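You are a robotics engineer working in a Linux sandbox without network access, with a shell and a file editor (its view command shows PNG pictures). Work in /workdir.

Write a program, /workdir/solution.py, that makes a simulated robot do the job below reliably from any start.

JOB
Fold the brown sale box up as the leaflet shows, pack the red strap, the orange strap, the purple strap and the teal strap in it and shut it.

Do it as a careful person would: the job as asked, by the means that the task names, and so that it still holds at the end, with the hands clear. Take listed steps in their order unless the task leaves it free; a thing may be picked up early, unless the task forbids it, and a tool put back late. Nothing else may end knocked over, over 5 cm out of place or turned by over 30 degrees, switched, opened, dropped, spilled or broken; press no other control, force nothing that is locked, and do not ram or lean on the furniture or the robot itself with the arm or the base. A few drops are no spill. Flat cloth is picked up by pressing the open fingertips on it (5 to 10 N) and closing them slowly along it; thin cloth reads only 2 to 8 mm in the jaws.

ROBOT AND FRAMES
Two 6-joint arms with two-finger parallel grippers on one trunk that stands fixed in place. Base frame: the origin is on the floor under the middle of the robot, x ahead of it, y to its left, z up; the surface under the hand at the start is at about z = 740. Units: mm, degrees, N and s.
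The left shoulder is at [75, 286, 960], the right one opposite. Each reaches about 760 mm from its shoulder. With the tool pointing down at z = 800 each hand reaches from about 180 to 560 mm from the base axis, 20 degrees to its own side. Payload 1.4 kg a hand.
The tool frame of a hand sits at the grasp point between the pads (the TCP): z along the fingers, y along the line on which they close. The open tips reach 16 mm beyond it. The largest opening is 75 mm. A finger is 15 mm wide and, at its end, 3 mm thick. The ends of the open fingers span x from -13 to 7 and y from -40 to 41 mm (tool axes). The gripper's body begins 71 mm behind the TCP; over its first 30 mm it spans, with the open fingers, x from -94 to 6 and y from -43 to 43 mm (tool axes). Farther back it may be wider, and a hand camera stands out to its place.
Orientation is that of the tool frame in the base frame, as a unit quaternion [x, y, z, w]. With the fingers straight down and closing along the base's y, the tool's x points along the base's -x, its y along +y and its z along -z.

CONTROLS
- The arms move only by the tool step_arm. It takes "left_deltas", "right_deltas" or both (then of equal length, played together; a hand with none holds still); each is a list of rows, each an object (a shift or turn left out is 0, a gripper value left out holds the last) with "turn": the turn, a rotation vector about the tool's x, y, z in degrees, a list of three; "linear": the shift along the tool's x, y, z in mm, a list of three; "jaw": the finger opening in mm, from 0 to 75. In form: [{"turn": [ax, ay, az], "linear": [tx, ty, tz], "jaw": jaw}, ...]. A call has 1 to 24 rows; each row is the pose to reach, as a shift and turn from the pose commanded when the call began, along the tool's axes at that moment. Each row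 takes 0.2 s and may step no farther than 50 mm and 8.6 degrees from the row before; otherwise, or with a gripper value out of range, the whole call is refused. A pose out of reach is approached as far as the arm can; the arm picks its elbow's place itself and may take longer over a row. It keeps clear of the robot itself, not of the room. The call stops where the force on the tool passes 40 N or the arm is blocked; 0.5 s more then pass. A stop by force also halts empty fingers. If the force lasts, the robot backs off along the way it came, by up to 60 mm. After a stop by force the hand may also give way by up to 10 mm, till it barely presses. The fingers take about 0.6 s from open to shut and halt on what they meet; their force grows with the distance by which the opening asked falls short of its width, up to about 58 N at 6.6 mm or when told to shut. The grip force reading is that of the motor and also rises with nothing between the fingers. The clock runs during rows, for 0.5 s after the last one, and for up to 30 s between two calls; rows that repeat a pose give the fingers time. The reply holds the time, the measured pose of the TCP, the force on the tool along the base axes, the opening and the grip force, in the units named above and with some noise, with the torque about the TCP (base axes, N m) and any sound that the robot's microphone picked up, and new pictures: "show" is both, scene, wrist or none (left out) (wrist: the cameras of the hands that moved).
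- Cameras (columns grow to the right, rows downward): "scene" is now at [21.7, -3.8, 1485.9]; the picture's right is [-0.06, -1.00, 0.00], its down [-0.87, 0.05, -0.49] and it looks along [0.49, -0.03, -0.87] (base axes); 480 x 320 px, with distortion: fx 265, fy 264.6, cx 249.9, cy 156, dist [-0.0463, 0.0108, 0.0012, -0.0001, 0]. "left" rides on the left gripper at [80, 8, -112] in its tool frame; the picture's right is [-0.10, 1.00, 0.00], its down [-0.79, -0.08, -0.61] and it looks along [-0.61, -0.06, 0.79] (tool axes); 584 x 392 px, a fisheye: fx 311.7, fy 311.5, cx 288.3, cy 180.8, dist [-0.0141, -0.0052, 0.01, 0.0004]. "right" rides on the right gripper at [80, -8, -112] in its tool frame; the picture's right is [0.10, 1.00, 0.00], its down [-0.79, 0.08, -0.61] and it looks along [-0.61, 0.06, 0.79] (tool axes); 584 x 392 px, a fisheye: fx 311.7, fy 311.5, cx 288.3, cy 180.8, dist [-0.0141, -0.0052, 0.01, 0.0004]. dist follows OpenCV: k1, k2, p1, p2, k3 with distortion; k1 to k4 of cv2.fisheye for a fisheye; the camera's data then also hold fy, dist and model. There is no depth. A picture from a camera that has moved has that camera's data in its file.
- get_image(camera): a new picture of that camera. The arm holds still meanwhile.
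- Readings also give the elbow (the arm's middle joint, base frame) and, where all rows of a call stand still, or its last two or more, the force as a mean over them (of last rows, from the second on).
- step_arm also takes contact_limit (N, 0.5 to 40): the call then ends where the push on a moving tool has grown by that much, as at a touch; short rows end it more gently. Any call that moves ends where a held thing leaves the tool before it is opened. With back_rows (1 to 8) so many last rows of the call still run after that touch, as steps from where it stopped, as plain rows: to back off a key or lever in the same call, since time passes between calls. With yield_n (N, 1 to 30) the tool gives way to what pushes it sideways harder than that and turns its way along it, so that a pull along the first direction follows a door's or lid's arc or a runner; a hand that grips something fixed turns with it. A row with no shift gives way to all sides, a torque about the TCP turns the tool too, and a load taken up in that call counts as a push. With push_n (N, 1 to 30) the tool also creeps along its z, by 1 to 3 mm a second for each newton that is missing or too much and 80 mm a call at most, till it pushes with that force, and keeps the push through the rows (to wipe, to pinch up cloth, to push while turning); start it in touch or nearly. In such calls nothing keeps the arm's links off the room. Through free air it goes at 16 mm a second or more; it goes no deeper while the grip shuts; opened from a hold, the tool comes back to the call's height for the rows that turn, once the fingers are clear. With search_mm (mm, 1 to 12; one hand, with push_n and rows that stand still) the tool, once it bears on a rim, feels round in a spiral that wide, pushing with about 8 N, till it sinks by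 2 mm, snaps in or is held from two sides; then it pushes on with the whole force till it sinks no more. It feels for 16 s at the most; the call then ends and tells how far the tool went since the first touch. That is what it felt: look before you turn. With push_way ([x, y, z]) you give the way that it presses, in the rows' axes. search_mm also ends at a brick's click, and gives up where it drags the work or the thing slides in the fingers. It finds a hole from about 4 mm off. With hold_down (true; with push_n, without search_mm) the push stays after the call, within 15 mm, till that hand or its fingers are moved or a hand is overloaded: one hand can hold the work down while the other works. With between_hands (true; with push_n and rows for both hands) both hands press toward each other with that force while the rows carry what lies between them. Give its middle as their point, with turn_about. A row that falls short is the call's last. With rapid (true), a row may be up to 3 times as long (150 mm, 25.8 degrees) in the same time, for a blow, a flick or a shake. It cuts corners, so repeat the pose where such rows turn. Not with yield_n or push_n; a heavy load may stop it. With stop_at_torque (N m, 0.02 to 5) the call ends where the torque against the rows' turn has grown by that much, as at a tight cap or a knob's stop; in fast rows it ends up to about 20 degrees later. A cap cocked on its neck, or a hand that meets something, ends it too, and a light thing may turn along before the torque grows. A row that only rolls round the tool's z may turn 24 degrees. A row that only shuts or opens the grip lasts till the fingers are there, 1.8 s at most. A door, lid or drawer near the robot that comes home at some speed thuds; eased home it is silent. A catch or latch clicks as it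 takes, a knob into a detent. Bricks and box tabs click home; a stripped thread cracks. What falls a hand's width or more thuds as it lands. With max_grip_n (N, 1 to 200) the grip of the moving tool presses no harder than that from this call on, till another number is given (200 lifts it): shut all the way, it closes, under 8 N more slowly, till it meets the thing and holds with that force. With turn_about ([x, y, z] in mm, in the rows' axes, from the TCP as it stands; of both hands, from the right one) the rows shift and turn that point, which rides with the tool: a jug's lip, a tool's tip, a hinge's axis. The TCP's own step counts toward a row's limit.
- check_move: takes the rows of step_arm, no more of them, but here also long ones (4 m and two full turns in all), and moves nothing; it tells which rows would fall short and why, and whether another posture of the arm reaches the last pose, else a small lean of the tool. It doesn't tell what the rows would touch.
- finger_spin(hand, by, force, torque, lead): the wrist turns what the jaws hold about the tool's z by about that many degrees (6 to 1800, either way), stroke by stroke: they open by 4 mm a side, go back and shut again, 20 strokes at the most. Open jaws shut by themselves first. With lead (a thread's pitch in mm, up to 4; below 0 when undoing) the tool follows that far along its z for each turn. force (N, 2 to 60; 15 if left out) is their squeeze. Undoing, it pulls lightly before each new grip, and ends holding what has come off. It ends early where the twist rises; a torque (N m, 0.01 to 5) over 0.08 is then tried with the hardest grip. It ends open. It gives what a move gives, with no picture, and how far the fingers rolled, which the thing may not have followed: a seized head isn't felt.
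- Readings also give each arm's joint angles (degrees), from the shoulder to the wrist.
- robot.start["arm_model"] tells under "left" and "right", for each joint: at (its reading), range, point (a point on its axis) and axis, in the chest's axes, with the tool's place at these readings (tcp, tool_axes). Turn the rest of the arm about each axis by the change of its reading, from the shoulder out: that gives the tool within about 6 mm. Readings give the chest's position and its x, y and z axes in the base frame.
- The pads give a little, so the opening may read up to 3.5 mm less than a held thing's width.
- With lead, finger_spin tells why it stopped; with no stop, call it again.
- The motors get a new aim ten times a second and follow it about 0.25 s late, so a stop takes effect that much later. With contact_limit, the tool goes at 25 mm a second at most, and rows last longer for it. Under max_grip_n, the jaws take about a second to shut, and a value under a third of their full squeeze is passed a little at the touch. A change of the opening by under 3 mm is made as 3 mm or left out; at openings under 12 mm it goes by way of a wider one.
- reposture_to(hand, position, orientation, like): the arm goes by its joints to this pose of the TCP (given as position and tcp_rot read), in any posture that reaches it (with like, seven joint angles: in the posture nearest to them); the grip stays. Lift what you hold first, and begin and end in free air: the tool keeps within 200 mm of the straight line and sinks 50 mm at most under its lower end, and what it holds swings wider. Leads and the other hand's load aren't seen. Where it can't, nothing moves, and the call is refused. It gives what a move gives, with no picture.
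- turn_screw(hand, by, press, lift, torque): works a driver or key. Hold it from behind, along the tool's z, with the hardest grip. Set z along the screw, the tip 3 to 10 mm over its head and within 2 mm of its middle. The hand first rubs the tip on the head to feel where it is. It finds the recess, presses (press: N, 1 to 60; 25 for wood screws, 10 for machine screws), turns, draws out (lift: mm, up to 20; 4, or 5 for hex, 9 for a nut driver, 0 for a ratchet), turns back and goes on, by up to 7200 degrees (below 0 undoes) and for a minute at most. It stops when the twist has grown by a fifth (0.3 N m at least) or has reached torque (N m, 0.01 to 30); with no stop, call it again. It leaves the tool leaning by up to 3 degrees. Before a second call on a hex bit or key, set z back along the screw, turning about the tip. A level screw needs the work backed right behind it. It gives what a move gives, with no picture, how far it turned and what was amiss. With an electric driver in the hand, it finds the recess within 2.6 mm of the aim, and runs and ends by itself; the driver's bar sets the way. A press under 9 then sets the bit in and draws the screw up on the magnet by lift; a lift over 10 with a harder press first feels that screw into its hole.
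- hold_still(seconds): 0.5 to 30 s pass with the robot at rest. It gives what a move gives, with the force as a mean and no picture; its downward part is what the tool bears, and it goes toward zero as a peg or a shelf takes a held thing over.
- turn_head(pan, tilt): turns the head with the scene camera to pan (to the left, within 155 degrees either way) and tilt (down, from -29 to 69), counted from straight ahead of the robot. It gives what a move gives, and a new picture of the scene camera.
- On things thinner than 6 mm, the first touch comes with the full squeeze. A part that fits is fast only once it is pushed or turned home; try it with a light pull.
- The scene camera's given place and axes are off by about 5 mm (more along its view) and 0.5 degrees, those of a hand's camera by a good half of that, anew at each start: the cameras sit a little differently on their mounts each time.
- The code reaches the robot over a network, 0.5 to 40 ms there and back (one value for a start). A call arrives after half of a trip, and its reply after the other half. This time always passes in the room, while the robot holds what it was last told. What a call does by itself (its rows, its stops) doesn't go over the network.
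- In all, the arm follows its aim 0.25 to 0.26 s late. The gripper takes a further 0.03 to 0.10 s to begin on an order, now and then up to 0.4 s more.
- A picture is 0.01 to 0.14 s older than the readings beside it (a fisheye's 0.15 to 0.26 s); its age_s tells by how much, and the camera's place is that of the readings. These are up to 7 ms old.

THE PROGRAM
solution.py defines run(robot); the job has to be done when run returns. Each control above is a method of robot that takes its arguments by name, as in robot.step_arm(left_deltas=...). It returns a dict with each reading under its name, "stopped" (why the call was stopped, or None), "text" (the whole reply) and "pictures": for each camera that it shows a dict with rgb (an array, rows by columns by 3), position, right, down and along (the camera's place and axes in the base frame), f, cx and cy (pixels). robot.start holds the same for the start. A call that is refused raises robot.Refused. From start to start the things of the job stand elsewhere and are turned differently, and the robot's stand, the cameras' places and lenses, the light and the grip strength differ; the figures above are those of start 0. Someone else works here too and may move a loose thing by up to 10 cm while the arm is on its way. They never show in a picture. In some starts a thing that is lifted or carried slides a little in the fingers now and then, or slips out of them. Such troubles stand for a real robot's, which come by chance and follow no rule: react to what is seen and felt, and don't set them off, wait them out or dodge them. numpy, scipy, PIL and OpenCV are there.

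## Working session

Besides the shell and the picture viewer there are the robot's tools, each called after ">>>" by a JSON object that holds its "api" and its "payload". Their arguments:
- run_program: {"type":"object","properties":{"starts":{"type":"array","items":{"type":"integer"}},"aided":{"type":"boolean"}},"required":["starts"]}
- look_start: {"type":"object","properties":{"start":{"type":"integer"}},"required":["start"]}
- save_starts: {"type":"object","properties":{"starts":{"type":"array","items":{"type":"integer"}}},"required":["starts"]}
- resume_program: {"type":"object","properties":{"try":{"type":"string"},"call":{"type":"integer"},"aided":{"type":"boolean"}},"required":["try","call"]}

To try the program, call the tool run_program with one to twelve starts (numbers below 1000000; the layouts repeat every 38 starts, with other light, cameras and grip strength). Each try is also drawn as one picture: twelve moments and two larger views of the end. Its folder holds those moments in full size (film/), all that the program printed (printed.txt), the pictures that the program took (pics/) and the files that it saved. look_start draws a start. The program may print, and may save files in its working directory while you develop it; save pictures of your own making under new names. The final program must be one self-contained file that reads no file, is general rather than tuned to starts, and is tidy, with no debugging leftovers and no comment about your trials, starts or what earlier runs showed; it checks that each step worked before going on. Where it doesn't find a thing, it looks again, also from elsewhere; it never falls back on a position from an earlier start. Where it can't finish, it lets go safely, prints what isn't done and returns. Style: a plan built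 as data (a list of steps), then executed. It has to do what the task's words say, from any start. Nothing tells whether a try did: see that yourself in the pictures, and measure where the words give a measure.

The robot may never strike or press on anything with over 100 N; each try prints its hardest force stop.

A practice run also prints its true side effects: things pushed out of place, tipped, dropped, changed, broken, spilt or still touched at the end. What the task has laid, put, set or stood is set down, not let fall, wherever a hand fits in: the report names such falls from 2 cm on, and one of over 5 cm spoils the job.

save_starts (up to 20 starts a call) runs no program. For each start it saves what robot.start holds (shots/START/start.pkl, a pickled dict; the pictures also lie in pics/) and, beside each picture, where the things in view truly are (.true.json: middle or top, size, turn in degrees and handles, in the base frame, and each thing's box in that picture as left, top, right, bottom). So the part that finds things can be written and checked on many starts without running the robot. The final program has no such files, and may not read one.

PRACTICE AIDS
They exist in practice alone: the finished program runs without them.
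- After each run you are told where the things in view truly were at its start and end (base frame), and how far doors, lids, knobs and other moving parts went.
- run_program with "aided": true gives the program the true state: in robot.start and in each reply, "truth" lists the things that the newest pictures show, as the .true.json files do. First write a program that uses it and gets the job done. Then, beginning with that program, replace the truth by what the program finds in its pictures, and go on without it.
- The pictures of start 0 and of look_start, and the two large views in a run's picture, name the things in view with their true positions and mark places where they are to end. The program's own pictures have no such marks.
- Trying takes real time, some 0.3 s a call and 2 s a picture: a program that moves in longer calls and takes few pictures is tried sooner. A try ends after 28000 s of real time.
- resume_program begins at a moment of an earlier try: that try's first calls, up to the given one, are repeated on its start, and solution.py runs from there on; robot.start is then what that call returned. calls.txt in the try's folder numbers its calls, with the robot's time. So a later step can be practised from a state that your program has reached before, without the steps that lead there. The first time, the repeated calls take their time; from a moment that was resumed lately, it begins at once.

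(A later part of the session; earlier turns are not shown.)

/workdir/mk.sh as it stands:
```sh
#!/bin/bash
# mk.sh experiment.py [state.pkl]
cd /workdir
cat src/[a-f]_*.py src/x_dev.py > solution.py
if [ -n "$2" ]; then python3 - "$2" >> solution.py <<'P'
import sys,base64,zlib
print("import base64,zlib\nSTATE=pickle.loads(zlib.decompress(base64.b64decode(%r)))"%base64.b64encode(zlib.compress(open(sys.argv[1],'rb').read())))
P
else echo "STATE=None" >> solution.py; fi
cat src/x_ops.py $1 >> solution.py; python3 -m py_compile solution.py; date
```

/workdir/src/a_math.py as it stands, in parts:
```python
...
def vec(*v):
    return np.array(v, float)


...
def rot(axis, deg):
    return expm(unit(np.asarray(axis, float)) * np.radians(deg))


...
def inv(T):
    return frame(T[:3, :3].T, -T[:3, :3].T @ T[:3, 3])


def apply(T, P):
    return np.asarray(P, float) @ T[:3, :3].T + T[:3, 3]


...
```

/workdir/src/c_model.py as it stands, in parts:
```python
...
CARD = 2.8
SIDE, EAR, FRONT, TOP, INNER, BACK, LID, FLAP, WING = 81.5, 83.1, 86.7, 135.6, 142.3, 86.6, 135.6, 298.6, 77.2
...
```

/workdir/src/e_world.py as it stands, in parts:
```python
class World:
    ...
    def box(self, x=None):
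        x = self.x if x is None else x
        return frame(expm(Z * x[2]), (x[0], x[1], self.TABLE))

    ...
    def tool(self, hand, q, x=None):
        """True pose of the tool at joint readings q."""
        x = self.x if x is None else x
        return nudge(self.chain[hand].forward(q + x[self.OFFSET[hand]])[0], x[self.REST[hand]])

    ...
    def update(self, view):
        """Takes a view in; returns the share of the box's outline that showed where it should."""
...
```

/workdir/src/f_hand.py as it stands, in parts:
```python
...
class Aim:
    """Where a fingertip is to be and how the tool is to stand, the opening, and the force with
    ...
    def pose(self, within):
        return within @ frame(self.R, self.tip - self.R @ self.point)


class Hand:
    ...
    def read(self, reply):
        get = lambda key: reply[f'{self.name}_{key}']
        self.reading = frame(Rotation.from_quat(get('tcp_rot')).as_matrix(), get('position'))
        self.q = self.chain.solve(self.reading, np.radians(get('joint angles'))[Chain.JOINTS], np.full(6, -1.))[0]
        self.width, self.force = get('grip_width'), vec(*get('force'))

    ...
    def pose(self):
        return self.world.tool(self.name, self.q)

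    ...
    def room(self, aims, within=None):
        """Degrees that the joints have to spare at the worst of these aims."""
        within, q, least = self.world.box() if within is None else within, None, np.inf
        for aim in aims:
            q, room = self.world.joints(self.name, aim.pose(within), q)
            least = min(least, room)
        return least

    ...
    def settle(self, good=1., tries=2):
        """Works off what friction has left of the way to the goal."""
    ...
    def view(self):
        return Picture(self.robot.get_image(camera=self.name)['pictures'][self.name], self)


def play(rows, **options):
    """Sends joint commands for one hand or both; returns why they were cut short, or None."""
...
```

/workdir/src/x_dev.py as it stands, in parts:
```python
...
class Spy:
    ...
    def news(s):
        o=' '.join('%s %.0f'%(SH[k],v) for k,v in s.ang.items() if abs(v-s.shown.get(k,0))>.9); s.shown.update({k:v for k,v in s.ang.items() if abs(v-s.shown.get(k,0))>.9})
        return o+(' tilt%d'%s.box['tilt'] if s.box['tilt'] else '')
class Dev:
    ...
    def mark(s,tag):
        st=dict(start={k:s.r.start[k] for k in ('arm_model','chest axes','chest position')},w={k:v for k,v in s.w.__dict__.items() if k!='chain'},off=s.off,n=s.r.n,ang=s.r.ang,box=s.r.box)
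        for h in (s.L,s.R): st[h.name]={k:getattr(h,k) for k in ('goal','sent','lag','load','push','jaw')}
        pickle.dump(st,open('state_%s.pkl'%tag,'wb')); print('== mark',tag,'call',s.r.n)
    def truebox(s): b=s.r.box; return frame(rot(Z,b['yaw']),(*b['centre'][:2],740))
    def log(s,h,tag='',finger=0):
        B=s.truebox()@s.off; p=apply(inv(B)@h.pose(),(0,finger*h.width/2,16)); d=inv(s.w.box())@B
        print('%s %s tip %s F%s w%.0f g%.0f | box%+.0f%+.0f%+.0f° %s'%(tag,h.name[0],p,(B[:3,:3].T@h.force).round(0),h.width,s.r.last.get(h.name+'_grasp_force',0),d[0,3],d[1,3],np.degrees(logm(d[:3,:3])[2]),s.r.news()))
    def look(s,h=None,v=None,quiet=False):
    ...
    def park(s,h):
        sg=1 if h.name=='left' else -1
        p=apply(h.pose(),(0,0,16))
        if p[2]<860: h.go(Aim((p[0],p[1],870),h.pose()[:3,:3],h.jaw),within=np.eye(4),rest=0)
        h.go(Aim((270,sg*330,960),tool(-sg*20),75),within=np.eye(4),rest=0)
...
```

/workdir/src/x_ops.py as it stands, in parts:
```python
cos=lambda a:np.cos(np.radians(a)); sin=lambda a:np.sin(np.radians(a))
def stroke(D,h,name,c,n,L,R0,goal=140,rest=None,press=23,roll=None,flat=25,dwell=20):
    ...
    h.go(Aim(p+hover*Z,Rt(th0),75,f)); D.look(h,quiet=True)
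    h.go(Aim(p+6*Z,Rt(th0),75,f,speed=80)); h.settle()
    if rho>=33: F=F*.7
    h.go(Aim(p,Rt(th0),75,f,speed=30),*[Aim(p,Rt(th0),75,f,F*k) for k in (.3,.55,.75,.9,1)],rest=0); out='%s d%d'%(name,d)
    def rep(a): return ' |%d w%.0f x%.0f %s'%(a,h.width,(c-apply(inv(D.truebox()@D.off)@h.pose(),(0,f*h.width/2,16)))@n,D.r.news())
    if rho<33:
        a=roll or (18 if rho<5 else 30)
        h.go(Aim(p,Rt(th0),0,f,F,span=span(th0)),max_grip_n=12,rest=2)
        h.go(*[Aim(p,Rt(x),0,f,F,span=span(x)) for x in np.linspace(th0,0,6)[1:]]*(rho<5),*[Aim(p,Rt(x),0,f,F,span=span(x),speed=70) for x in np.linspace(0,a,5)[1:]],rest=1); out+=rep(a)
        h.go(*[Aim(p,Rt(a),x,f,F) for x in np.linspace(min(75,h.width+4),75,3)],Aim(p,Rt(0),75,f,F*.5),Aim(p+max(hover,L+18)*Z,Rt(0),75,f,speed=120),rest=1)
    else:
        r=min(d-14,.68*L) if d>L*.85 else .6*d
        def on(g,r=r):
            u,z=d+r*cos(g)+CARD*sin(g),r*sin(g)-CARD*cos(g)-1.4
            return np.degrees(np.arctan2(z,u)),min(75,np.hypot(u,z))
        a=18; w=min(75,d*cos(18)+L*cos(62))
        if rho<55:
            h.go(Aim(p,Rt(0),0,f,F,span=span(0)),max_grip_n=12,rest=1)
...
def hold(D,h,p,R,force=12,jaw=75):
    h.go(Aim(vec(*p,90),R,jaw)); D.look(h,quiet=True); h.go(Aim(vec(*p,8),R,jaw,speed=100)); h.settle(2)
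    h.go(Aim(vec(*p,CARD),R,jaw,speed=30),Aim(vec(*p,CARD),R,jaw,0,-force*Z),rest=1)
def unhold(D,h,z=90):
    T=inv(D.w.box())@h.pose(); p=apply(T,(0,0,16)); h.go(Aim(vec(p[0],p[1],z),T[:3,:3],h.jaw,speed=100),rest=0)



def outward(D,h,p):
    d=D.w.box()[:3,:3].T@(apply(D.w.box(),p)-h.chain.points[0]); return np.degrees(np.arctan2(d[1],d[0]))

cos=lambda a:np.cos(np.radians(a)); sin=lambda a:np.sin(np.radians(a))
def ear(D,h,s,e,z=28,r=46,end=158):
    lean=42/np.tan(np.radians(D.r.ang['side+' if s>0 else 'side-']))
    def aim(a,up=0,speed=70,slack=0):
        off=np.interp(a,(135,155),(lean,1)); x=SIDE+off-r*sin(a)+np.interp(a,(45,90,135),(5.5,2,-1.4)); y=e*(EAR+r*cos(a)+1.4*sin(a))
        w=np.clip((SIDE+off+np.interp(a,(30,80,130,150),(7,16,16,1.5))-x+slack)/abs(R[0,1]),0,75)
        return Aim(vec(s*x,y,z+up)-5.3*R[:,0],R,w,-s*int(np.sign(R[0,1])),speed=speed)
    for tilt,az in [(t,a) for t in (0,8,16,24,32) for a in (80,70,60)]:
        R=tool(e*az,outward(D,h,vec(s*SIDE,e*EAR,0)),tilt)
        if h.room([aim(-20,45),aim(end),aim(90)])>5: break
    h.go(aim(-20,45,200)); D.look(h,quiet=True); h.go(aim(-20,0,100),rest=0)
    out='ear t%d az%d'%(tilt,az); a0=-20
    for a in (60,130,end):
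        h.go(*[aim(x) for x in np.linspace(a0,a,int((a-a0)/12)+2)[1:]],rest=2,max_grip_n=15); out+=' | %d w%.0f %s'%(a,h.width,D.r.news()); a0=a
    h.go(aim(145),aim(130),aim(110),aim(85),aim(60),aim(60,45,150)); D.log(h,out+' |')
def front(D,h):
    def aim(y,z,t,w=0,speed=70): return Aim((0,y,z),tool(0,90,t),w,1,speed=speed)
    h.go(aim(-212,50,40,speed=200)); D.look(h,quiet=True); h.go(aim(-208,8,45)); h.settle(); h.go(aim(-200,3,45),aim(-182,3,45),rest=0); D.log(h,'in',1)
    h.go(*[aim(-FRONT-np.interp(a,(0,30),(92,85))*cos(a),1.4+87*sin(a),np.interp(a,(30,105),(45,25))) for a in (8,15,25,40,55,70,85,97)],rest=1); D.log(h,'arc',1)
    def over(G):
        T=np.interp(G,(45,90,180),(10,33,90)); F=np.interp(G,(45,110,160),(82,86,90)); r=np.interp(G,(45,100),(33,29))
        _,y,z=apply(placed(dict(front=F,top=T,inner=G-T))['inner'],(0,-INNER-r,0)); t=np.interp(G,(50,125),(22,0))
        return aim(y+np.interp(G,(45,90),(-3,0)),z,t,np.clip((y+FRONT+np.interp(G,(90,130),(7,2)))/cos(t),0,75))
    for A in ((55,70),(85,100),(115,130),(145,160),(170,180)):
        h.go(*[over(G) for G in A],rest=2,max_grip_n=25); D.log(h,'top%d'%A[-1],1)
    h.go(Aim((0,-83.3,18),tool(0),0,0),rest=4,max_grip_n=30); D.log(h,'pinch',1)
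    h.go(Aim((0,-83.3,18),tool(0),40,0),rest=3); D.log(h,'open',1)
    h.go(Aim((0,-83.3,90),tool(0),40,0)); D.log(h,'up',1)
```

>>> {"api": "resume_program", "payload": {"try": "030_start1", "call": 123, "aided": true}}

```text
start 1: the program ran to its end; ended at 404 s after 114 calls; force stops 1, the hardest at 40 N; side effects: none; picture: runs/040_start1/film.png
truly, at the start (base frame, mm): brown sale box middle [390.0, -96.0, 741.0], turned 1.0 degrees; red strap middle [642.0, 340.0, 750.0], turned 92.0 degrees; brown sale box inside top [390.0, -94.0, 743.0], turned 1.0 degrees; orange strap middle [520.0, 357.0, 750.0], turned -107.0 degrees; purple strap middle [430.0, -369.0, 750.0], turned 40.0 degrees; teal strap middle [517.0, -411.0, 750.0], turned 61.0 degrees; brown sale box left lid wing middle [289.0, 122.0, 741.0], turned to 0.0 degrees (shut 90.0, open 0.0); brown sale box lid middle [385.0, 121.0, 741.0], turned to 0.0 degrees (shut 90.0, open 0.0); brown sale box left back ear middle [282.0, 12.0, 741.0], turned to 0.0 degrees (shut 90.0, open 0.0); brown sale box back wall middle [387.0, 15.0, 741.0], turned to -0.0 degrees (shut 90.0, open 0.0); brown sale box left front ear middle [287.0, -211.0, 741.0], turned to -0.0 degrees (shut 90.0, open 0.0); brown sale box front wall middle [393.0, -207.0, 741.0], turned to -0.0 degrees (shut 90.0, open 0.0); brown sale box wall top middle [394.0, -235.0, 741.0], turned to -0.0 degrees (shut 90.0, open 0.0); brown sale box inner wall middle [395.0, -263.0, 741.0], turned to 0.0 degrees (shut 90.0, open 0.0); brown sale box lid flap middle [382.0, 222.0, 741.0], turned to 0.0 degrees (shut 90.0, open 0.0); brown sale box left side middle [284.0, -99.0, 741.0], turned to -0.0 degrees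 (shut 90.0, open 0.0)
truly, at the end (base frame, mm): brown sale box middle [400.0, -83.0, 742.0], turned 5.0 degrees; red strap middle [642.0, 340.0, 750.0], turned 92.0 degrees; brown sale box inside top [400.0, -81.0, 743.0], turned 5.0 degrees; orange strap middle [520.0, 357.0, 750.0], turned -107.0 degrees; purple strap middle [430.0, -369.0, 750.0], turned 40.0 degrees; teal strap middle [517.0, -411.0, 750.0], turned 61.0 degrees; brown sale box inner wall middle [410.0, -190.0, 813.0], turned to 10.9 degrees (shut 90.0, open 0.0); brown sale box left front ear middle [350.0, -176.0, 772.0], turned to 79.6 degrees (shut 90.0, open 0.0); brown sale box lid flap middle [370.0, 235.0, 742.0], turned to 0.0 degrees (shut 90.0, open 0.0); brown sale box wall top middle [411.0, -196.0, 786.0], turned to 36.5 degrees (shut 90.0, open 0.0); brown sale box front wall middle [409.0, -183.0, 762.0], turned to 56.4 degrees (shut 90.0, open 0.0); brown sale box left lid wing middle [284.0, 128.0, 742.0], turned to 0.1 degrees (shut 90.0, open 0.0); brown sale box left side middle [314.0, -91.0, 766.0], turned to 77.6 degrees (shut 90.0, open 0.0); brown sale box lid middle [380.0, 134.0, 741.0], turned to -0.0 degrees (shut 90.0, open 0.0); brown sale box right lid wing middle [475.0, 146.0, 742.0], turned to 0.6 degrees (shut 90.0, open 0.0); brown sale box right front ear middle [513.0, -185.0, 754.0], turned to -1.4 degrees (shut 90.0, open 0.0)
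truly, parts that move: brown sale box left lid wing turns from 90 (shut) to 0 (open) degrees: 0 at the start, 0 to 0.1 on the way, 0.1 at the end; brown sale box lid turns from 90 (shut) to 0 (open) degrees: 0 at the start, 0 to 0 on the way, -0 at the end; brown sale box left back ear turns from 90 (shut) to 0 (open) degrees: 0 at the start, -1.4 to 141.7 on the way, 74 at the end; brown sale box back wall turns from 90 (shut) to 0 (open) degrees: -0 at the start, -0.1 to 2 on the way, 0 at the end; brown sale box left front ear turns from 90 (shut) to 0 (open) degrees: -0 at the start, -1.4 to 144.2 on the way, 79.6 at the end; brown sale box front wall turns from 90 (shut) to 0 (open) degrees: -0 at the start, -0.1 to 101.5 on the way, 56.4 at the end; brown sale box wall top turns from 90 (shut) to 0 (open) degrees: -0 at the start, -0.2 to 70 on the way, 36.5 at the end; brown sale box inner wall turns from 90 (shut) to 0 (open) degrees: 0 at the start, 0 to 26.6 on the way, 10.9 at the end
   !! stop stopped in row 3 (right hand): the force on the tool passed its limit at 40 N (the readings are from after the
side- d54 |36 w36 x50 S- 134 S+ 75 |5 w36 x43 BE- -1 FE- -1 F22 | rest S- 78
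  look right 0.47 box [418.  -83.6] 3.6 err [-10.1  -0.8] 0.4 
side+ d54 |36 w37 x58 S+ 28 |5 w37 x62  F20 | rest 
== mark sides call 145
ear t16 az80 | 60 w51  | 130 w56 FE+ -1 | 158 w22  | r tip [ 153.4 -106.2   76.8] F[ 1.  0. -2.] w50 g0 | box-1-0-1° 
ear t0 az80 | 60 w49 FE- 48 | 130 w54 FE- 123 S- 82 | 158 w36 FE- 144 S- 84 | r tip [ -76.4 -119.5   71.3] F[-0.  1. -2.] w50 g0 | box-0+0-0° FE- 73
== mark fe call 167
ear t16 az70 | 60 w53 S- 76 | 130 w59  | 158 w22 S+ 32 | l tip [158.4  97.7  76.5] F[ 1. -0. -1.] w54 g0 | box-2-1+1° 
ear t0 az60 | 60 w56 BE- 55 S- 90 | 130 w59 BE- 127 S- 81 | 158 w39 BE- 142 S- 90 | l tip [-71.2 126.1  70.3] F[-1. -0. -2.] w55 g0 | box+0-0-0° BE- 74 S- 76
== mark be call 191
inner d20 |26 w62 x19 T 21 I 18 | rest T 4 I 2
inner d20 |32 w54 x15 T 21 I 27 | rest T 6 I 8
== mark held call 216
in r tip [   0.  -183.6    2.6] F[ 4. -2. -1.] w0 g0 | box+0+0+0° 
arc r tip [ -0.6 -82.4  85.9] F[ 3. -2.  1.] w0 g0 | box+0+0+0° FE- 86 F 79 T 15 I 18 S- 72
top70 r tip [ -0.4 -66.   77. ] F[-1. -1.  3.] w32 g0 | box+0+0+0° FE- 102 F 94
top100 r tip [  0.7 -55.5  66.4] F[-5. -2.  5.] w35 g0 | box+0+0+0° FE- 128 F 100 T 26 I 25 S- 70
top130 r tip [  1.  -52.5  60.2] F[-5. -2. 10.] w29 g0 | box+0+0+0° FE- 132 F 102 T 38
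top160 r tip [  1.5 -54.3  58.4] F[ 1.  2. 18.] w22 g1 | box+0+0+0° FE- 134 T 41
top180 r tip [  1.5 -54.9  57.1] F[-1.  2. 16.] w10 g3 | box+0+0+0° FE- 138 T 44 S- 72
pinch r tip [  1.7 -55.2  55.9] F[ 1.  4. 17.] w0 g19 | box+0+0+0° FE- 140 F 100 T 50 I 23 S- 74
open r tip [  2.3 -26.3  60.7] F[ 0.  5. 20.] w39 g0 | box+0+0+0° FE- 137 F 88 T 70 I 18 S- 78
up r tip [  1.3 -63.6  87.1] F[ 3. -0. -1.] w40 g0 | box+0+0+0° FE- 80 F 57 T 36 I 11
== mark front call 232
  look None 0.98 box [407.7 -85.1] 5.3 err [-7.5  2.8] -0.3
```

```bash
cd /workdir && python3 - <<'E'
s=open('src/x_ops.py').read()
s+='''
def flatten(D,h,name,c,n,L,az,goal=148,force=26,dwell=25):
    rho=D.r.ang[name]; r=L-12
    def A(a,up=0,push=(0,0,0),speed=70): return Aim(c+n*(r*cos(a)+4*sin(a))+Z*(1.4+r*sin(a)-1.4*cos(a)+up),R,0,0,push,speed=speed)
    for tilt in (0,8,16,24,32):
        R=tool(az,outward(D,h,c),tilt)
        if h.room([A(rho-25,45),A(goal)])>5: break
    h.go(A(rho-25,45,speed=200)); D.look(h,quiet=True); h.go(*[A(a) for a in np.linspace(rho-25,138,7)],rest=0); out='flat t%d '%tilt+D.r.news()
    h.go(*[A(138+(goal-138)*k,0,-n*min(6,4+6*k)-Z*force*k) for k in np.linspace(0,1,6)],rest=dwell); out+=' | %s %s'%(D.r.news(),h.force)
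    h.go(A(goal-5),*[A(a,speed=100) for a in (125,105,85,65)],A(65,40,speed=150),rest=1); D.log(h,out+' |')
'''
s=s.replace("rest=2,max_grip_n=15); out+=' | %d w%.0f","rest=4 if a==end else 0,max_grip_n=25); out+=' | %d w%.0f")
open('src/x_ops.py','w').write(s)
E
cat > e.py <<'E'
def go(D,L,R):
    D.r.ang.update({'side-':74.5,'side+':74.5})
    D.park(R)
    hold(D,L,(0,150),tool(-90,-90,35),15)
    for s,m in ((-1,'-'),(1,'+')): flatten(D,R,'side'+m,vec(s*SIDE,-20,0),s*X,49.5,90)
    D.mark('sides')
    for s in (1,-1): ear(D,R,s,-1)
    unhold(D,L); D.mark('fe'); D.park(L)
    hold(D,R,(0,-150),tool(90,90,30))
    for s in (1,-1): ear(D,L,s,1)
    unhold(D,R); D.park(L); D.mark('be')
    for roll in (26,32,32):
        rho=D.r.ang['inner']+D.r.ang['top']
        if rho<12: stroke(D,R,'inner',vec(-15,-INNER+3,0),-Y,49.3,tool(0),rest=rho,roll=roll)
    D.mark('in'); D.park(R); hold(D,L,(0,28),tool(-90,-90,40),15); D.mark('held')
    front(D,R); unhold(D,L); D.mark('front'); D.park(R); D.park(L); D.look()
E
./mk.sh e.py runs/030_start1/state_side-.pkl
```

```text
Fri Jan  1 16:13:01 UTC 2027
```

>>> {"api": "resume_program", "payload": {"try": "030_start1", "call": 123, "aided": true}}

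```text
start 1: the program ran to its end; ended at 410 s after 118 calls; force stops 0; side effects: none; picture: runs/041_start1/film.png
truly, at the start (base frame, mm): brown sale box middle [390.0, -96.0, 741.0], turned 1.0 degrees; red strap middle [642.0, 340.0, 750.0], turned 92.0 degrees; brown sale box inside top [390.0, -94.0, 743.0], turned 1.0 degrees; orange strap middle [520.0, 357.0, 750.0], turned -107.0 degrees; purple strap middle [430.0, -369.0, 750.0], turned 40.0 degrees; teal strap middle [517.0, -411.0, 750.0], turned 61.0 degrees; brown sale box left lid wing middle [289.0, 122.0, 741.0], turned to 0.0 degrees (shut 90.0, open 0.0); brown sale box lid middle [385.0, 121.0, 741.0], turned to 0.0 degrees (shut 90.0, open 0.0); brown sale box left back ear middle [282.0, 12.0, 741.0], turned to 0.0 degrees (shut 90.0, open 0.0); brown sale box back wall middle [387.0, 15.0, 741.0], turned to -0.0 degrees (shut 90.0, open 0.0); brown sale box left front ear middle [287.0, -211.0, 741.0], turned to -0.0 degrees (shut 90.0, open 0.0); brown sale box front wall middle [393.0, -207.0, 741.0], turned to -0.0 degrees (shut 90.0, open 0.0); brown sale box wall top middle [394.0, -235.0, 741.0], turned to -0.0 degrees (shut 90.0, open 0.0); brown sale box inner wall middle [395.0, -263.0, 741.0], turned to 0.0 degrees (shut 90.0, open 0.0); brown sale box lid flap middle [382.0, 222.0, 741.0], turned to 0.0 degrees (shut 90.0, open 0.0); brown sale box left side middle [284.0, -99.0, 741.0], turned to -0.0 degrees (shut 90.0, open 0.0)
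truly, at the end (base frame, mm): brown sale box middle [418.0, -58.0, 742.0], turned -3.0 degrees; red strap middle [642.0, 340.0, 750.0], turned 92.0 degrees; brown sale box inside top [418.0, -56.0, 743.0], turned -3.0 degrees; orange strap middle [520.0, 357.0, 750.0], turned -107.0 degrees; purple strap middle [430.0, -369.0, 750.0], turned 40.0 degrees; teal strap middle [517.0, -411.0, 750.0], turned 61.0 degrees; brown sale box inner wall middle [413.0, -173.0, 806.0], turned to 4.9 degrees (shut 90.0, open 0.0); brown sale box left front ear middle [310.0, -158.0, 763.0], turned to -41.5 degrees (shut 90.0, open 0.0); brown sale box wall top middle [412.0, -179.0, 779.0], turned to 54.5 degrees (shut 90.0, open 0.0); brown sale box left lid wing middle [333.0, 167.0, 742.0], turned to 0.1 degrees (shut 90.0, open 0.0); brown sale box lid flap middle [434.0, 261.0, 742.0], turned to 0.0 degrees (shut 90.0, open 0.0); brown sale box front wall middle [413.0, -162.0, 759.0], turned to 43.9 degrees (shut 90.0, open 0.0); brown sale box lid middle [429.0, 159.0, 741.0], turned to -0.0 degrees (shut 90.0, open 0.0); brown sale box right front ear middle [467.0, -146.0, 767.0], turned to 85.1 degrees (shut 90.0, open 0.0); brown sale box left back ear middle [324.0, 53.0, 764.0], turned to -32.7 degrees (shut 90.0, open 0.0); brown sale box left side middle [334.0, -54.0, 766.0], turned to 83.0 degrees (shut 90.0, open 0.0)
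truly, parts that move: brown sale box left lid wing turns from 90 (shut) to 0 (open) degrees: 0 at the start, 0 to 0.1 on the way, 0.1 at the end; brown sale box lid turns from 90 (shut) to 0 (open) degrees: 0 at the start, 0 to 0.4 on the way, -0 at the end; brown sale box left back ear turns from 90 (shut) to 0 (open) degrees: 0 at the start, -63.1 to 0.1 on the way, -32.7 at the end; brown sale box back wall turns from 90 (shut) to 0 (open) degrees: -0 at the start, -0.7 to -0 on the way, 0 at the end; brown sale box left front ear turns from 90 (shut) to 0 (open) degrees: -0 at the start, -79 to 0.1 on the way, -41.5 at the end; brown sale box front wall turns from 90 (shut) to 0 (open) degrees: -0 at the start, -0.1 to 82.6 on the way, 43.9 at the end; brown sale box wall top turns from 90 (shut) to 0 (open) degrees: -0 at the start, -0.2 to 97.4 on the way, 54.5 at the end; brown sale box inner wall turns from 90 (shut) to 0 (open) degrees: 0 at the start, -0.2 to 15.7 on the way, 4.9 at the end
flat t0 S- 125 S+ 75 | BE- -58 FE- -58 S- 158 [-4.3 -0.3 22.7] | r tip [-100.6  -19.4   74. ] F[-0.  0. -2.] w0 g0 | box+0+0-0° BE- -30 FE- -30 S- 91
  look right 0.55 box [391.5 -89.7] 0.2 err [-10.5   1.7] 0.8 
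flat t0 S+ 107 | FE+ -39 S+ 152 BE+ -39 [ 7.6  0.5 24.2] | r tip [102.  -18.4  68. ] F[-0. -0. -2.] w0 g0 | box-1-1-1° FE+ -17 S+ 88 BE+ -17
== mark sides call 143
ear t0 az80 | 60 w49 FE+ 54 S+ 91 | 130 w53 FE+ 125 S+ 86 | 158 w18 FE+ 158 S+ 90 | r tip [  73.3 -107.1   70.7] F[-0.  0. -1.] w49 g0 | box+0+0+0° FE+ 79 S+ 86
ear t0 az80 | 60 w48 FE- -28 | 130 w54 FE- -79 S- 68 | 158 w20 FE- -76 S- 62 | r tip [ -64.9 -120.7   72.4] F[-0. -0. -1.] w48 g0 | box-1+1+0° FE- -42
== mark fe call 159
ear t0 az70 | 60 w51 S- 72 S+ 88 BE+ 50 | 130 w56 S+ 84 BE+ 128 | 158 w20 BE+ 160 | l tip [ 81.4 105.9  72.1] F[-3.  1. -1.] w51 g0 | box+0+0+0° BE+ 80
ear t0 az60 | 60 w55  | 130 w60 BE- -63 S- 69 | 158 w25 BE- -33 S- 71 | l tip [-75.3 124.9  71.7] F[-0. -0. -2.] w55 g0 | box+0+0+0° 
== mark be call 185
inner d20 |26 w39 x14 FE+ 85 S+ 92 | rest FE+ 79 S+ 89
inner d20 |32 w32 x14 S- 80 FE+ 82 S+ 92 | rest FE- -39 S- 82 FE+ 79 S+ 89
inner d20 |32 w29 x9 T 3 I 2 FE+ 97 S+ 91 | rest FE- -38 FE+ 79 S+ 89
== mark in call 212
== mark held call 220
in r tip [   0.8 -188.4    2.5] F[ 2. -6.  2.] w0 g0 | box+0+0+0° 
arc r tip [  0.2 -82.3  86.3] F[-3. -1.  0.] w0 g0 | box+0+0+0° F 76 T 30 I 10 FE+ 87 S+ 83
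top70 r tip [  1.3 -63.1  79. ] F[-3. -2.  3.] w32 g0 | box+0+0+0° FE- -41 F 82 T 44 I 15 FE+ 88
top100 r tip [  1.7 -53.7  63.5] F[-5. -0.  3.] w35 g0 | box+0+0+0° T 68
top130 r tip [  1.7 -52.9  54.9] F[-4. -0.  6.] w31 g0 | box+0+0+0° T 83 I 14 S+ 87
top160 r tip [  2.1 -67.9  52.2] F[ 1.  1. 15.] w20 g1 | box+0+0+0° FE- -42 F 78 T 96 I 6 S- 83 S+ 90
top180 r tip [  2.3 -77.4  51.5] F[ 3.  1. 17.] w10 g2 | box+0+0+0° T 97 I 5
pinch r tip [  1.9 -82.9  51.2] F[-0. -1. 18.] w0 g31 | box+0+0+0° I 6
open r tip [  1.1 -77.5  51.5] F[-0. -5. 17.] w40 g0 | box+0+0+0° T 96 I 9 FE+ 92
up r tip [  0.7 -69.9  87.5] F[ 0.  0. -2.] w40 g0 | box+0-1+0° F 44 T 55 I 5 FE+ 85 S+ 88
== mark front call 236
  look None 0.94 box [428.1 -59.5] -3.0 err [-10.2   1. ] -0.0
```

```bash
cd /workdir && cat > e.py <<'E'
def go(D,L,R):
    h=R; c=vec(-15,-INNER+3,0); n=-Y; R0=tool(0); d=20.2
    f=-int(np.sign(R0[:,1]@n)); Rt=lambda a:rot(np.cross(n,Z),a)@R0; p=c-d*n+CARD*Z
    for th0,press,grip in ((-6.5,23,12),(-6.5,23,12),(-9,23,16)):
        F=-press*Z
        h.go(Aim(p+45*Z,Rt(th0),75,f)); D.look(h)
        h.go(Aim(p+6*Z,Rt(th0),75,f,speed=80)); h.settle()
        def rep(t):
            T=inv(D.truebox()@D.off)@h.pose(); a,b=apply(T,(0,f*h.width/2,16)),apply(T,(0,-f*h.width/2,16))
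            return '%s w%.1f in%.1f,%.1f out%.1f,%.1f F%.0f g%.0f %s\n'%(t,h.width,a[1],a[2],b[1],b[2],h.force[2],D.r.last['right_grasp_force'],D.r.news())
        out=rep('hover')
        h.go(Aim(p,Rt(th0),75,f,speed=30),*[Aim(p,Rt(th0),75,f,F*k) for k in (.3,.55,.75,.9,1)],rest=0); out+=rep('press'); h.view()
        h.go(Aim(p,Rt(th0),0,f,F,span=68),max_grip_n=grip,rest=2); out+=rep('close'); h.view()
        for a in (-3,0,4,10,18): h.go(Aim(p,Rt(a),0,f,F,span=68-max(a,0)*.2,speed=30),rest=0); out+=rep(a)
        h.view()
        h.go(Aim(p,Rt(18),75,f,F),Aim(p,Rt(0),75,f,F*.5),Aim(p+50*Z,Rt(0),75,f,speed=120),rest=1); print(out,end='')
E
./mk.sh e.py runs/041_start1/state_be.pkl
```

```text
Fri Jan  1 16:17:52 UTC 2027
```

>>> {"api": "resume_program", "payload": {"try": "041_start1", "call": 185, "aided": true}}

```text
start 1: the program ran to its end; ended at 371 s after 48 calls; force stops 0; side effects: none; picture: runs/042_start1/film.png
truly, at the start (base frame, mm): brown sale box middle [390.0, -96.0, 741.0], turned 1.0 degrees; red strap middle [642.0, 340.0, 750.0], turned 92.0 degrees; brown sale box inside top [390.0, -94.0, 743.0], turned 1.0 degrees; orange strap middle [520.0, 357.0, 750.0], turned -107.0 degrees; purple strap middle [430.0, -369.0, 750.0], turned 40.0 degrees; teal strap middle [517.0, -411.0, 750.0], turned 61.0 degrees; brown sale box left lid wing middle [289.0, 122.0, 741.0], turned to 0.0 degrees (shut 90.0, open 0.0); brown sale box lid middle [385.0, 121.0, 741.0], turned to 0.0 degrees (shut 90.0, open 0.0); brown sale box left back ear middle [282.0, 12.0, 741.0], turned to 0.0 degrees (shut 90.0, open 0.0); brown sale box back wall middle [387.0, 15.0, 741.0], turned to -0.0 degrees (shut 90.0, open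 0.0); brown sale box left front ear middle [287.0, -211.0, 741.0], turned to -0.0 degrees (shut 90.0, open 0.0); brown sale box front wall middle [393.0, -207.0, 741.0], turned to -0.0 degrees (shut 90.0, open 0.0); brown sale box wall top middle [394.0, -235.0, 741.0], turned to -0.0 degrees (shut 90.0, open 0.0); brown sale box inner wall middle [395.0, -263.0, 741.0], turned to 0.0 degrees (shut 90.0, open 0.0); brown sale box lid flap middle [382.0, 222.0, 741.0], turned to 0.0 degrees (shut 90.0, open 0.0); brown sale box left side middle [284.0, -99.0, 741.0], turned to -0.0 degrees (shut 90.0, open 0.0)
truly, at the end (base frame, mm): brown sale box middle [377.0, -91.0, 742.0], turned 0.0 degrees; red strap middle [642.0, 340.0, 750.0], turned 92.0 degrees; brown sale box inside top [377.0, -89.0, 743.0], turned 0.0 degrees; orange strap middle [520.0, 357.0, 750.0], turned -107.0 degrees; purple strap middle [430.0, -369.0, 750.0], turned 40.0 degrees; teal strap middle [517.0, -411.0, 750.0], turned 61.0 degrees; brown sale box inner wall middle [377.0, -257.0, 742.0], turned to 1.5 degrees (shut 90.0, open 0.0); brown sale box wall top middle [377.0, -230.0, 742.0], turned to 0.4 degrees (shut 90.0, open 0.0); brown sale box front wall middle [377.0, -202.0, 742.0], turned to -0.1 degrees (shut 90.0, open 0.0); brown sale box right front ear middle [430.0, -179.0, 767.0], turned to 79.3 degrees (shut 90.0, open 0.0); brown sale box left front ear middle [269.0, -196.0, 759.0], turned to -41.5 degrees (shut 90.0, open 0.0); brown sale box left side middle [288.0, -91.0, 765.0], turned to 72.2 degrees (shut 90.0, open 0.0); brown sale box right side middle [459.0, -91.0, 766.0], turned to 88.2 degrees (shut 90.0, open 0.0); brown sale box right back ear middle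 [432.0, -3.0, 767.0], turned to 79.9 degrees (shut 90.0, open 0.0); brown sale box lid flap middle [376.0, 228.0, 742.0], turned to 0.0 degrees (shut 90.0, open 0.0); brown sale box back wall middle [376.0, 21.0, 741.0], turned to 0.0 degrees (shut 90.0, open 0.0)
truly, parts that move: brown sale box left lid wing turns from 90 (shut) to 0 (open) degrees: 0 at the start, 0 to 0.1 on the way, 0.1 at the end; brown sale box lid turns from 90 (shut) to 0 (open) degrees: 0 at the start, 0 to 0.4 on the way, 0 at the end; brown sale box left back ear turns from 90 (shut) to 0 (open) degrees: 0 at the start, -63.1 to 0.1 on the way, -33 at the end; brown sale box back wall turns from 90 (shut) to 0 (open) degrees: -0 at the start, -0.5 to -0 on the way, 0 at the end; brown sale box left front ear turns from 90 (shut) to 0 (open) degrees: -0 at the start, -79 to 0.1 on the way, -41.5 at the end; brown sale box front wall turns from 90 (shut) to 0 (open) degrees: -0 at the start, -0.1 to 0.2 on the way, -0.1 at the end; brown sale box wall top turns from 90 (shut) to 0 (open) degrees: -0 at the start, -0.2 to 13.6 on the way, 0.4 at the end; brown sale box inner wall turns from 90 (shut) to 0 (open) degrees: 0 at the start, -0.4 to 17.5 on the way, 1.5 at the end
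  look right 0.87 box [385.2 -88.2] 0.0 err [-10.2   2.2] -0.0 BE- -33 FE- -42 S- 72 FE+ 79 S+ 84 BE+ 80
hover w74.9 in-118.9,8.8 out-193.4,0.6 F0 g0 
press w74.2 in-122.3,2.5 out-196.4,-1.6 F30 g0 
close w63.7 in-127.2,1.6 out-190.9,-0.8 F28 g8 
-3 w63.0 in-125.6,1.7 out-188.5,0.2 F23 g12 T 1
0 w63.0 in-125.4,1.7 out-188.4,3.0 F25 g12 T 2 I 2
4 w62.6 in-124.9,2.1 out-187.3,7.9 F26 g10 T 5 I 5
10 w62.3 in-124.4,2.5 out-185.6,14.4 F24 g8 T 9 I 9
18 w52.9 in-131.3,2.9 out-180.9,21.4 F22 g8 T 13 I 13 FE+ 78 S+ 88
  look right 0.89 box [387.5 -90.8] -0.3 err [-11.5   2.8] 0.3 T 1 I -0 FE+ 79
hover w74.9 in-119.4,9.9 out-193.8,1.3 F-1 g0 
press w74.2 in-121.5,2.6 out-195.6,-1.5 F29 g0 
close w64.1 in-125.8,1.0 out-189.9,-1.5 F27 g8 
-3 w64.1 in-123.8,1.3 out-187.9,-0.4 F24 g8 
0 w64.1 in-123.6,1.5 out-187.7,2.6 F26 g8 T 2 I 2
4 w62.3 in-124.8,1.8 out-186.8,7.8 F24 g14 T 5 I 5
10 w61.9 in-124.0,2.2 out-184.7,14.2 F24 g12 T 9 I 9
18 w58.3 in-125.8,2.2 out-180.8,21.5 F24 g8 T 14 I 14 FE+ 81
  look right 0.89 box [387.3 -93.4] -0.2 err [-11.4   3.3] 0.2 T 1 I -0 FE+ 79
hover w74.9 in-118.2,11.6 out-192.1,-0.4 F9 g0 
press w74.2 in-120.3,5.1 out-194.1,-2.6 F30 g0 
close w56.2 in-137.0,1.3 out-193.2,-1.6 F29 g0 
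-3 w49.7 in-137.7,1.2 out-187.4,1.3 F22 g10 I 3
0 w49.7 in-137.4,1.7 out-187.1,4.5 F20 g17 I 6
4 w49.3 in-137.2,1.5 out-186.1,7.1 F24 g16 T 2 I 8
10 w49.3 in-136.2,2.1 out-184.3,12.7 F23 g15 T 5 I 12
18 w49.0 in-135.0,2.2 out-180.8,19.6 F22 g14 T 8 I 18
```

```bash
cd /workdir && python3 - <<'E'
s=open('src/x_ops.py').read()
a=s.index('def flatten(')
s=s[:a]+'''def tipof(D,h,point): return apply(inv(D.w.box())@h.pose(),point)
def flatten(D,h,name,c,n,L,az,goal=151,dwell=10):
    rho=D.r.ang[name]; r=L-12
    def A(a,up=0,push=(0,0,0),speed=70): return Aim(c+n*(r*cos(a)+4*sin(a))+Z*(1.4+r*sin(a)-1.4*cos(a)+up),R,0,0,push,speed=speed)
    def angle():
        t=tipof(D,h,A(goal).point)-c; u,z=t@n-3,t[2]-1.4
        return np.degrees(np.arctan2(z,u)+1.4/np.hypot(u,z))
    for tilt in (0,8,16,24,32):
        R=tool(az,outward(D,h,c),tilt)
        if h.room([A(rho-25,45),A(goal)])>5: break
    h.go(A(rho-25,45,speed=200)); D.look(h,quiet=True); h.go(*[A(a) for a in np.linspace(rho-25,138,7)],A(goal,0,-n*4-Z*4),rest=2); out='flat t%d '%tilt
    for force in range(8,33,3):
        out+='|%.0f %s'%(angle(),D.r.news())
        if angle()>goal-1.5: break
        h.go(A(goal,0,-n*5-Z*force),rest=1)
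    play({h:[(h.sent,0)]*dwell}); out+=' |%.0f %s %s'%(angle(),D.r.news(),h.force)
    h.go(A(goal-5),*[A(a,speed=100) for a in (125,105,85,65)],A(65,40,speed=150),rest=1); D.log(h,out+' |')
'''
s=s.replace("""        h.go(*[Aim(p,Rt(x),0,f,F,span=span(x)) for x in np.linspace(th0,0,6)[1:]]*(rho<5),*[Aim(p,Rt(x),0,f,F,span=span(x),speed=70) for x in np.linspace(0,a,5)[1:]],rest=1); out+=rep(a)
""","""        out+=rep(th0); less=span(th0)-h.width
        h.go(*[Aim(p,Rt(x),0,f,F,span=span(x)-less,speed=22 if rho<5 and x<11 else 45) for x in (0,5,10,(10+a)/2,a)],rest=1); out+=rep(a)
        p[:2]=tipof(D,h,Aim(p,Rt(a),h.width,f).point)[:2]
""")
s=s.replace("""    h.go(aim(-20,45,200)); D.look(h,quiet=True); h.go(aim(-20,0,100),rest=0)
    out='ear t%d az%d'%(tilt,az); a0=-20""","""    a0=D.r.ang[('back' if e>0 else 'front')+' ear'+('+' if s>0 else '-')]-20
    h.go(aim(a0,45,200)); D.look(h,quiet=True); h.go(aim(a0,0,100),rest=0)
    out='ear t%d az%d'%(tilt,az)""")
s=s.replace("T=np.interp(G,(45,90,180),(10,33,90)); F=np.interp(G,(45,110,160),(82,86,90)); r=np.interp(G,(45,100),(33,29))","T=np.interp(G,(45,105,180),(28,88,90)); F=np.interp(G,(45,70),(88,92)); r=31")
s=s.replace("np.interp(G,(90,130),(7,2))","np.interp(G,(90,115),(6,0))")
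open('src/x_ops.py','w').write(s)
E
./mk.sh /dev/null; cat > e.py <<'E'
def go(D,L,R):
    D.r.ang.update({'side-':74.5,'side+':74.5})
    D.park(R)
    hold(D,L,(0,150),tool(-90,-90,35),15)
    for s,m in ((-1,'-'),(1,'+')): flatten(D,R,'side'+m,vec(s*SIDE,-20,0),s*X,49.5,90)
    D.mark('sides')
    for s in (1,-1): ear(D,R,s,-1)
    unhold(D,L); D.mark('fe'); D.park(L)
    hold(D,R,(0,-150),tool(90,90,30))
    for s in (1,-1): ear(D,L,s,1)
    unhold(D,R); D.park(L); D.mark('be')
    for roll in (26,32,32):
        rho=D.r.ang['inner']+D.r.ang['top']
        if rho<12: stroke(D,R,'inner',vec(-15,-INNER+3,0),-Y,49.3,tool(0),rest=rho,roll=roll)
    D.mark('in'); D.park(R); hold(D,L,(0,28),tool(-90,-90,40),15); D.mark('held')
    front(D,R); unhold(D,L); D.mark('front'); D.park(R); D.park(L); D.look()
E
./mk.sh e.py runs/030_start1/state_side-.pkl
```

```text
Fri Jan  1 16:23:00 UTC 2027
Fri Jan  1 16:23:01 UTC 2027
```

>>> {"api": "resume_program", "payload": {"try": "030_start1", "call": 123, "aided": true}}

```text
start 1: the program ran to its end; ended at 410 s after 123 calls; force stops 0; side effects: none; picture: runs/043_start1/film.png
truly, at the start (base frame, mm): brown sale box middle [390.0, -96.0, 741.0], turned 1.0 degrees; red strap middle [642.0, 340.0, 750.0], turned 92.0 degrees; brown sale box inside top [390.0, -94.0, 743.0], turned 1.0 degrees; orange strap middle [520.0, 357.0, 750.0], turned -107.0 degrees; purple strap middle [430.0, -369.0, 750.0], turned 40.0 degrees; teal strap middle [517.0, -411.0, 750.0], turned 61.0 degrees; brown sale box left lid wing middle [289.0, 122.0, 741.0], turned to 0.0 degrees (shut 90.0, open 0.0); brown sale box lid middle [385.0, 121.0, 741.0], turned to 0.0 degrees (shut 90.0, open 0.0); brown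 sale box left back ear middle [282.0, 12.0, 741.0], turned to 0.0 degrees (shut 90.0, open 0.0); brown sale box back wall middle [387.0, 15.0, 741.0], turned to -0.0 degrees (shut 90.0, open 0.0); brown sale box left front ear middle [287.0, -211.0, 741.0], turned to -0.0 degrees (shut 90.0, open 0.0); brown sale box front wall middle [393.0, -207.0, 741.0], turned to -0.0 degrees (shut 90.0, open 0.0); brown sale box wall top middle [394.0, -235.0, 741.0], turned to -0.0 degrees (shut 90.0, open 0.0); brown sale box inner wall middle [395.0, -263.0, 741.0], turned to 0.0 degrees (shut 90.0, open 0.0); brown sale box lid flap middle [382.0, 222.0, 741.0], turned to 0.0 degrees (shut 90.0, open 0.0); brown sale box left side middle [284.0, -99.0, 741.0], turned to -0.0 degrees (shut 90.0, open 0.0)
truly, at the end (base frame, mm): brown sale box middle [441.0, -57.0, 742.0], turned 1.0 degrees; red strap middle [642.0, 340.0, 750.0], turned 92.0 degrees; brown sale box inside top [441.0, -56.0, 743.0], turned 1.0 degrees; orange strap middle [520.0, 357.0, 750.0], turned -107.0 degrees; purple strap middle [430.0, -369.0, 750.0], turned 40.0 degrees; teal strap middle [517.0, -411.0, 750.0], turned 61.0 degrees; brown sale box left front ear middle [366.0, -170.0, 766.0], turned to 11.1 degrees (shut 90.0, open 0.0); brown sale box left lid wing middle [343.0, 162.0, 742.0], turned to 0.1 degrees (shut 90.0, open 0.0); brown sale box lid flap middle [438.0, 261.0, 742.0], turned to 0.1 degrees (shut 90.0, open 0.0); brown sale box inner wall middle [443.0, -224.0, 742.0], turned to -0.1 degrees (shut 90.0, open 0.0); brown sale box wall top middle [443.0, -197.0, 742.0], turned to 0.1 degrees (shut 90.0, open 0.0); brown sale box front wall middle [442.0, -169.0, 742.0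], turned to 0.0 degrees (shut 90.0, open 0.0); brown sale box lid middle [439.0, 160.0, 741.0], turned to -0.0 degrees (shut 90.0, open 0.0); brown sale box left side middle [359.0, -58.0, 766.0], turned to 88.5 degrees (shut 90.0, open 0.0); brown sale box right front ear middle [501.0, -154.0, 769.0], turned to 62.0 degrees (shut 90.0, open 0.0); brown sale box left back ear middle [365.0, 51.0, 766.0], turned to 15.5 degrees (shut 90.0, open 0.0)
truly, parts that move: brown sale box left lid wing turns from 90 (shut) to 0 (open) degrees: 0 at the start, 0 to 0.1 on the way, 0.1 at the end; brown sale box lid turns from 90 (shut) to 0 (open) degrees: 0 at the start, 0 to 3 on the way, -0 at the end; brown sale box left back ear turns from 90 (shut) to 0 (open) degrees: 0 at the start, -39.9 to 37.9 on the way, 15.5 at the end; brown sale box back wall turns from 90 (shut) to 0 (open) degrees: -0 at the start, -3.6 to 2.4 on the way, -0 at the end; brown sale box left front ear turns from 90 (shut) to 0 (open) degrees: -0 at the start, -39.5 to 34.7 on the way, 11.1 at the end; brown sale box front wall turns from 90 (shut) to 0 (open) degrees: -0 at the start, -10.6 to 0.5 on the way, 0 at the end; brown sale box wall top turns from 90 (shut) to 0 (open) degrees: -0 at the start, -0.4 to 5.4 on the way, 0.1 at the end; brown sale box inner wall turns from 90 (shut) to 0 (open) degrees: 0 at the start, -0.1 to 1.2 on the way, -0.1 at the end
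flat t0 |140 BE- -4 FE- -4 S- 138 S+ 75|143 BE- -7 FE- -7 S- 140|145 BE- -11 FE- -11 S- 142|146 BE- -16 FE- -16 S- 144|148 BE- -20 FE- -19 S- 146|149 BE- -24 FE- -24 S- 147|151 BE- -28 FE- -28 S- 149 |154 BE- -40 FE- -40 S- 152 [-5.6 -1.5 23.3] | r tip [-102.1  -17.9   73.8] F[ 1. -0. -3.] w0 g0 | box+1-0-0° BE- -17 FE- -17 S- 89
  look right 0.49 box [391.4 -87.4] 0.3 err [-10.4  -0.5] 0.7 
flat t0 |143 FE+ -2 S+ 137 BE+ -2|146 FE+ -4 S+ 138 BE+ -4|148 FE+ -7 S+ 140 BE+ -7|151 FE+ -10 S+ 141 BE+ -10 |152 FE+ -14 S+ 143 BE+ -15 [ 6.  -1.1 13.2] | r tip [102.3 -20.9  70. ] F[ 0.  1. -2.] w0 g0 | box+0-0-0° FE+ -0 S+ 84 BE+ -0
== mark sides call 150
ear t0 az80 | 60 w49 FE+ 52 S+ 90 | 130 w53 FE+ 123 S+ 82 | 158 w18 FE+ 157 S+ 90 | r tip [  75.7 -111.2   69.8] F[ 0.  0. -2.] w49 g0 | box+0-0+0° FE+ 79
ear t0 az80 | 60 w49 FE- 35 F -4 T 3 tilt1 | 130 w55 B 2 FE- 28 F -11 T 5 S- 112 tilt2 | 158 w20 B 0 FE- 12 F -2 T 1 S- 106 | r tip [ -81.3 -109.9   73.8] F[ 0.  0. -2.] w48 g0 | box+8-1+2° F -1 S- 89
== mark fe call 166
ear t0 az70 | 60 w51 F -0 T -0 S+ 86 BE+ 48 | 130 w56 S+ 82 BE+ 128 | 158 w21 S+ 83 BE+ 159 | l tip [ 81.5 105.8  71.1] F[-1. -0. -2.] w51 g0 | box+0+0+0° S+ 82 BE+ 80
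ear t0 az60 | 60 w55 L 3 BE- 32 B -4 S- 99 tilt1 | 130 w60 L 2 B -2 S- 97 | 158 w23 L 0 BE- 38 B -0 S- 93 | l tip [-76.6 122.6  73.5] F[-0. -0. -1.] w55 g0 | box+4-3-2° BE- 16 FE- 11 S- 89
== mark be call 191
inner d20 |-6 w63 x13  |26 w41 x14 FE+ 87 S+ 92 | rest FE+ 79 S+ 84
inner d20 |-6 w63 x11  |32 w31 x11 FE+ 83 S+ 92 | rest FE+ 79 S+ 84
inner d20 |-6 w65 x15  |32 w31 x13 FE+ 84 S+ 92 | rest FE+ 79 S+ 84
== mark in call 217
== mark held call 225
in r tip [   5.1 -188.7    3.6] F[ 4. -7. -0.] w0 g0 | box+1-0-1° 
arc r tip [  1.3 -76.2  85.2] F[-0.  0. -1.] w0 g0 | box+1-0-1° 
top70 r tip [  1.1 -51.   64.9] F[-4. -1.  1.] w44 g0 | box+1-0-1° 
top100 r tip [  1.  -46.5  45.7] F[-4. -1. -1.] w43 g0 | box+1-0-1° 
top130 r tip [  2.5 -52.4  30.2] F[-4. -2.  0.] w32 g0 | box+1-0-1° 
top160 r tip [  0.3 -66.1  19.8] F[-2.  0.  2.] w19 g0 | box+1-0-1° 
top180 r tip [ -0.4 -77.2  15.8] F[ 1. -0.  0.] w8 g0 | box+1-0-1° FE+ 76
pinch r tip [  0.  -83.   15.5] F[2. 1. 1.] w1 g0 | box+1-0-1° 
open r tip [ -0.3 -63.7  15.3] F[0. 1. 1.] w40 g0 | box+1-0-1° FE+ 62
up r tip [  2.7 -63.5  88.8] F[ 1.  1. -2.] w40 g0 | box+1-0-1° 
== mark front call 241
  look None 0.99 box [451.  -59.1] 0.6 err [-10.    2.2] 0.4
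```

```bash
cd /workdir && python3 - <<'E'
s=open('src/x_ops.py').read()
a=s.index('def ear('); b=s.index('def front(')
s=s[:a]+'''def ear(D,h,s,e,end=158):
    lean=max(0,42/np.tan(np.radians(D.r.ang['side+' if s>0 else 'side-'])))
    def aim(x,y,z,w,f,speed): return Aim(vec(s*(SIDE+x),e*(EAR+y),z)-(6.5-Aim(Z,R,0).point[0])*R[:,0],R,np.clip(w,0,75),f*s*int(np.sign(R[0,1])),speed=speed)
    def first(a,z=10,speed=70): return aim(np.interp(a,(0,30),(lean,0))-44*sin(a)+1.4*cos(a),44*cos(a)+1.4*sin(a),z,65,1,speed)
    def second(a,z=28,speed=70,y=0):
        off=np.interp(a,(135,155),(lean,1)); x=off-46*sin(a)+np.interp(a,(45,90,135),(5.5,2,-1.4))
        return aim(x,y or 46*cos(a)+1.4*sin(a),z,(off+np.interp(a,(30,80,130,150),(7,16,16,1.5))-x)/abs(R[0,1]),-1,speed)
    a0=D.r.ang[('back' if e>0 else 'front')+' ear'+('+' if s>0 else '-')]-16
    for tilt,az in [(t,a) for t in (0,10,20,30) for a in (85,78,71,64)]:
        R=tool(e*az,-e*90,tilt)
        if h.room([first(a0,70),first(95),second(20),second(end),second(60,70)])>4: break
    h.go(first(a0,70,200)); D.look(h,quiet=True); h.go(first(a0,10,100),rest=0)
    out='ear t%d az%d'%(tilt,az)
    for a in (40,98):
        h.go(*[first(x) for x in np.linspace(a0,a,int((a-a0)/12)+2)[1:]],rest=1); out+=' | %d %s'%(a,D.r.news()); a0=a
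    h.go(first(65,15,100),first(35,25,100),aim(-20,66,28,65,1,150),second(20,y=66,speed=150),second(20),rest=0); a0=20; out+=' | r %s'%D.r.news()
    for a in (80,130,end):
        h.go(*[second(x) for x in np.linspace(a0,a,int((a-a0)/12)+2)[1:]],rest=4 if a==end else 0,max_grip_n=25); out+=' | %d w%.0f %s'%(a,h.width,D.r.news()); a0=a
    h.go(second(145),second(130),second(110),second(85),second(65),second(65,70,150)); D.log(h,out+' |')
'''+s[b:]
open('src/x_ops.py','w').write(s)
E
cat > e.py <<'E'
def go(D,L,R):
    unhold(D,L); D.park(L)
    for roll in (26,32,32):
        rho=D.r.ang['inner']+D.r.ang['top']
        if rho<12: stroke(D,R,'inner',vec(-15,-INNER+3,0),-Y,49.3,tool(0),rest=rho,roll=roll)
    D.park(R); hold(D,L,(0,150),tool(-90,-90,35),15); D.mark('in')
    for s in (1,-1): ear(D,R,s,-1)
    unhold(D,L); D.mark('fe'); D.park(L)
    hold(D,R,(0,-121),tool(90,90,38))
    for s in (1,-1): ear(D,L,s,1,168)
    unhold(D,R); D.park(R); D.mark('be')
    hold(D,L,(0,28),tool(-90,-90,40),15); D.mark('held')
    front(D,R); unhold(D,L); D.mark('front'); D.park(R); D.park(L); D.look()
E
./mk.sh e.py runs/043_start1/state_sides.pkl
```

```text
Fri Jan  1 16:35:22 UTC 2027
```

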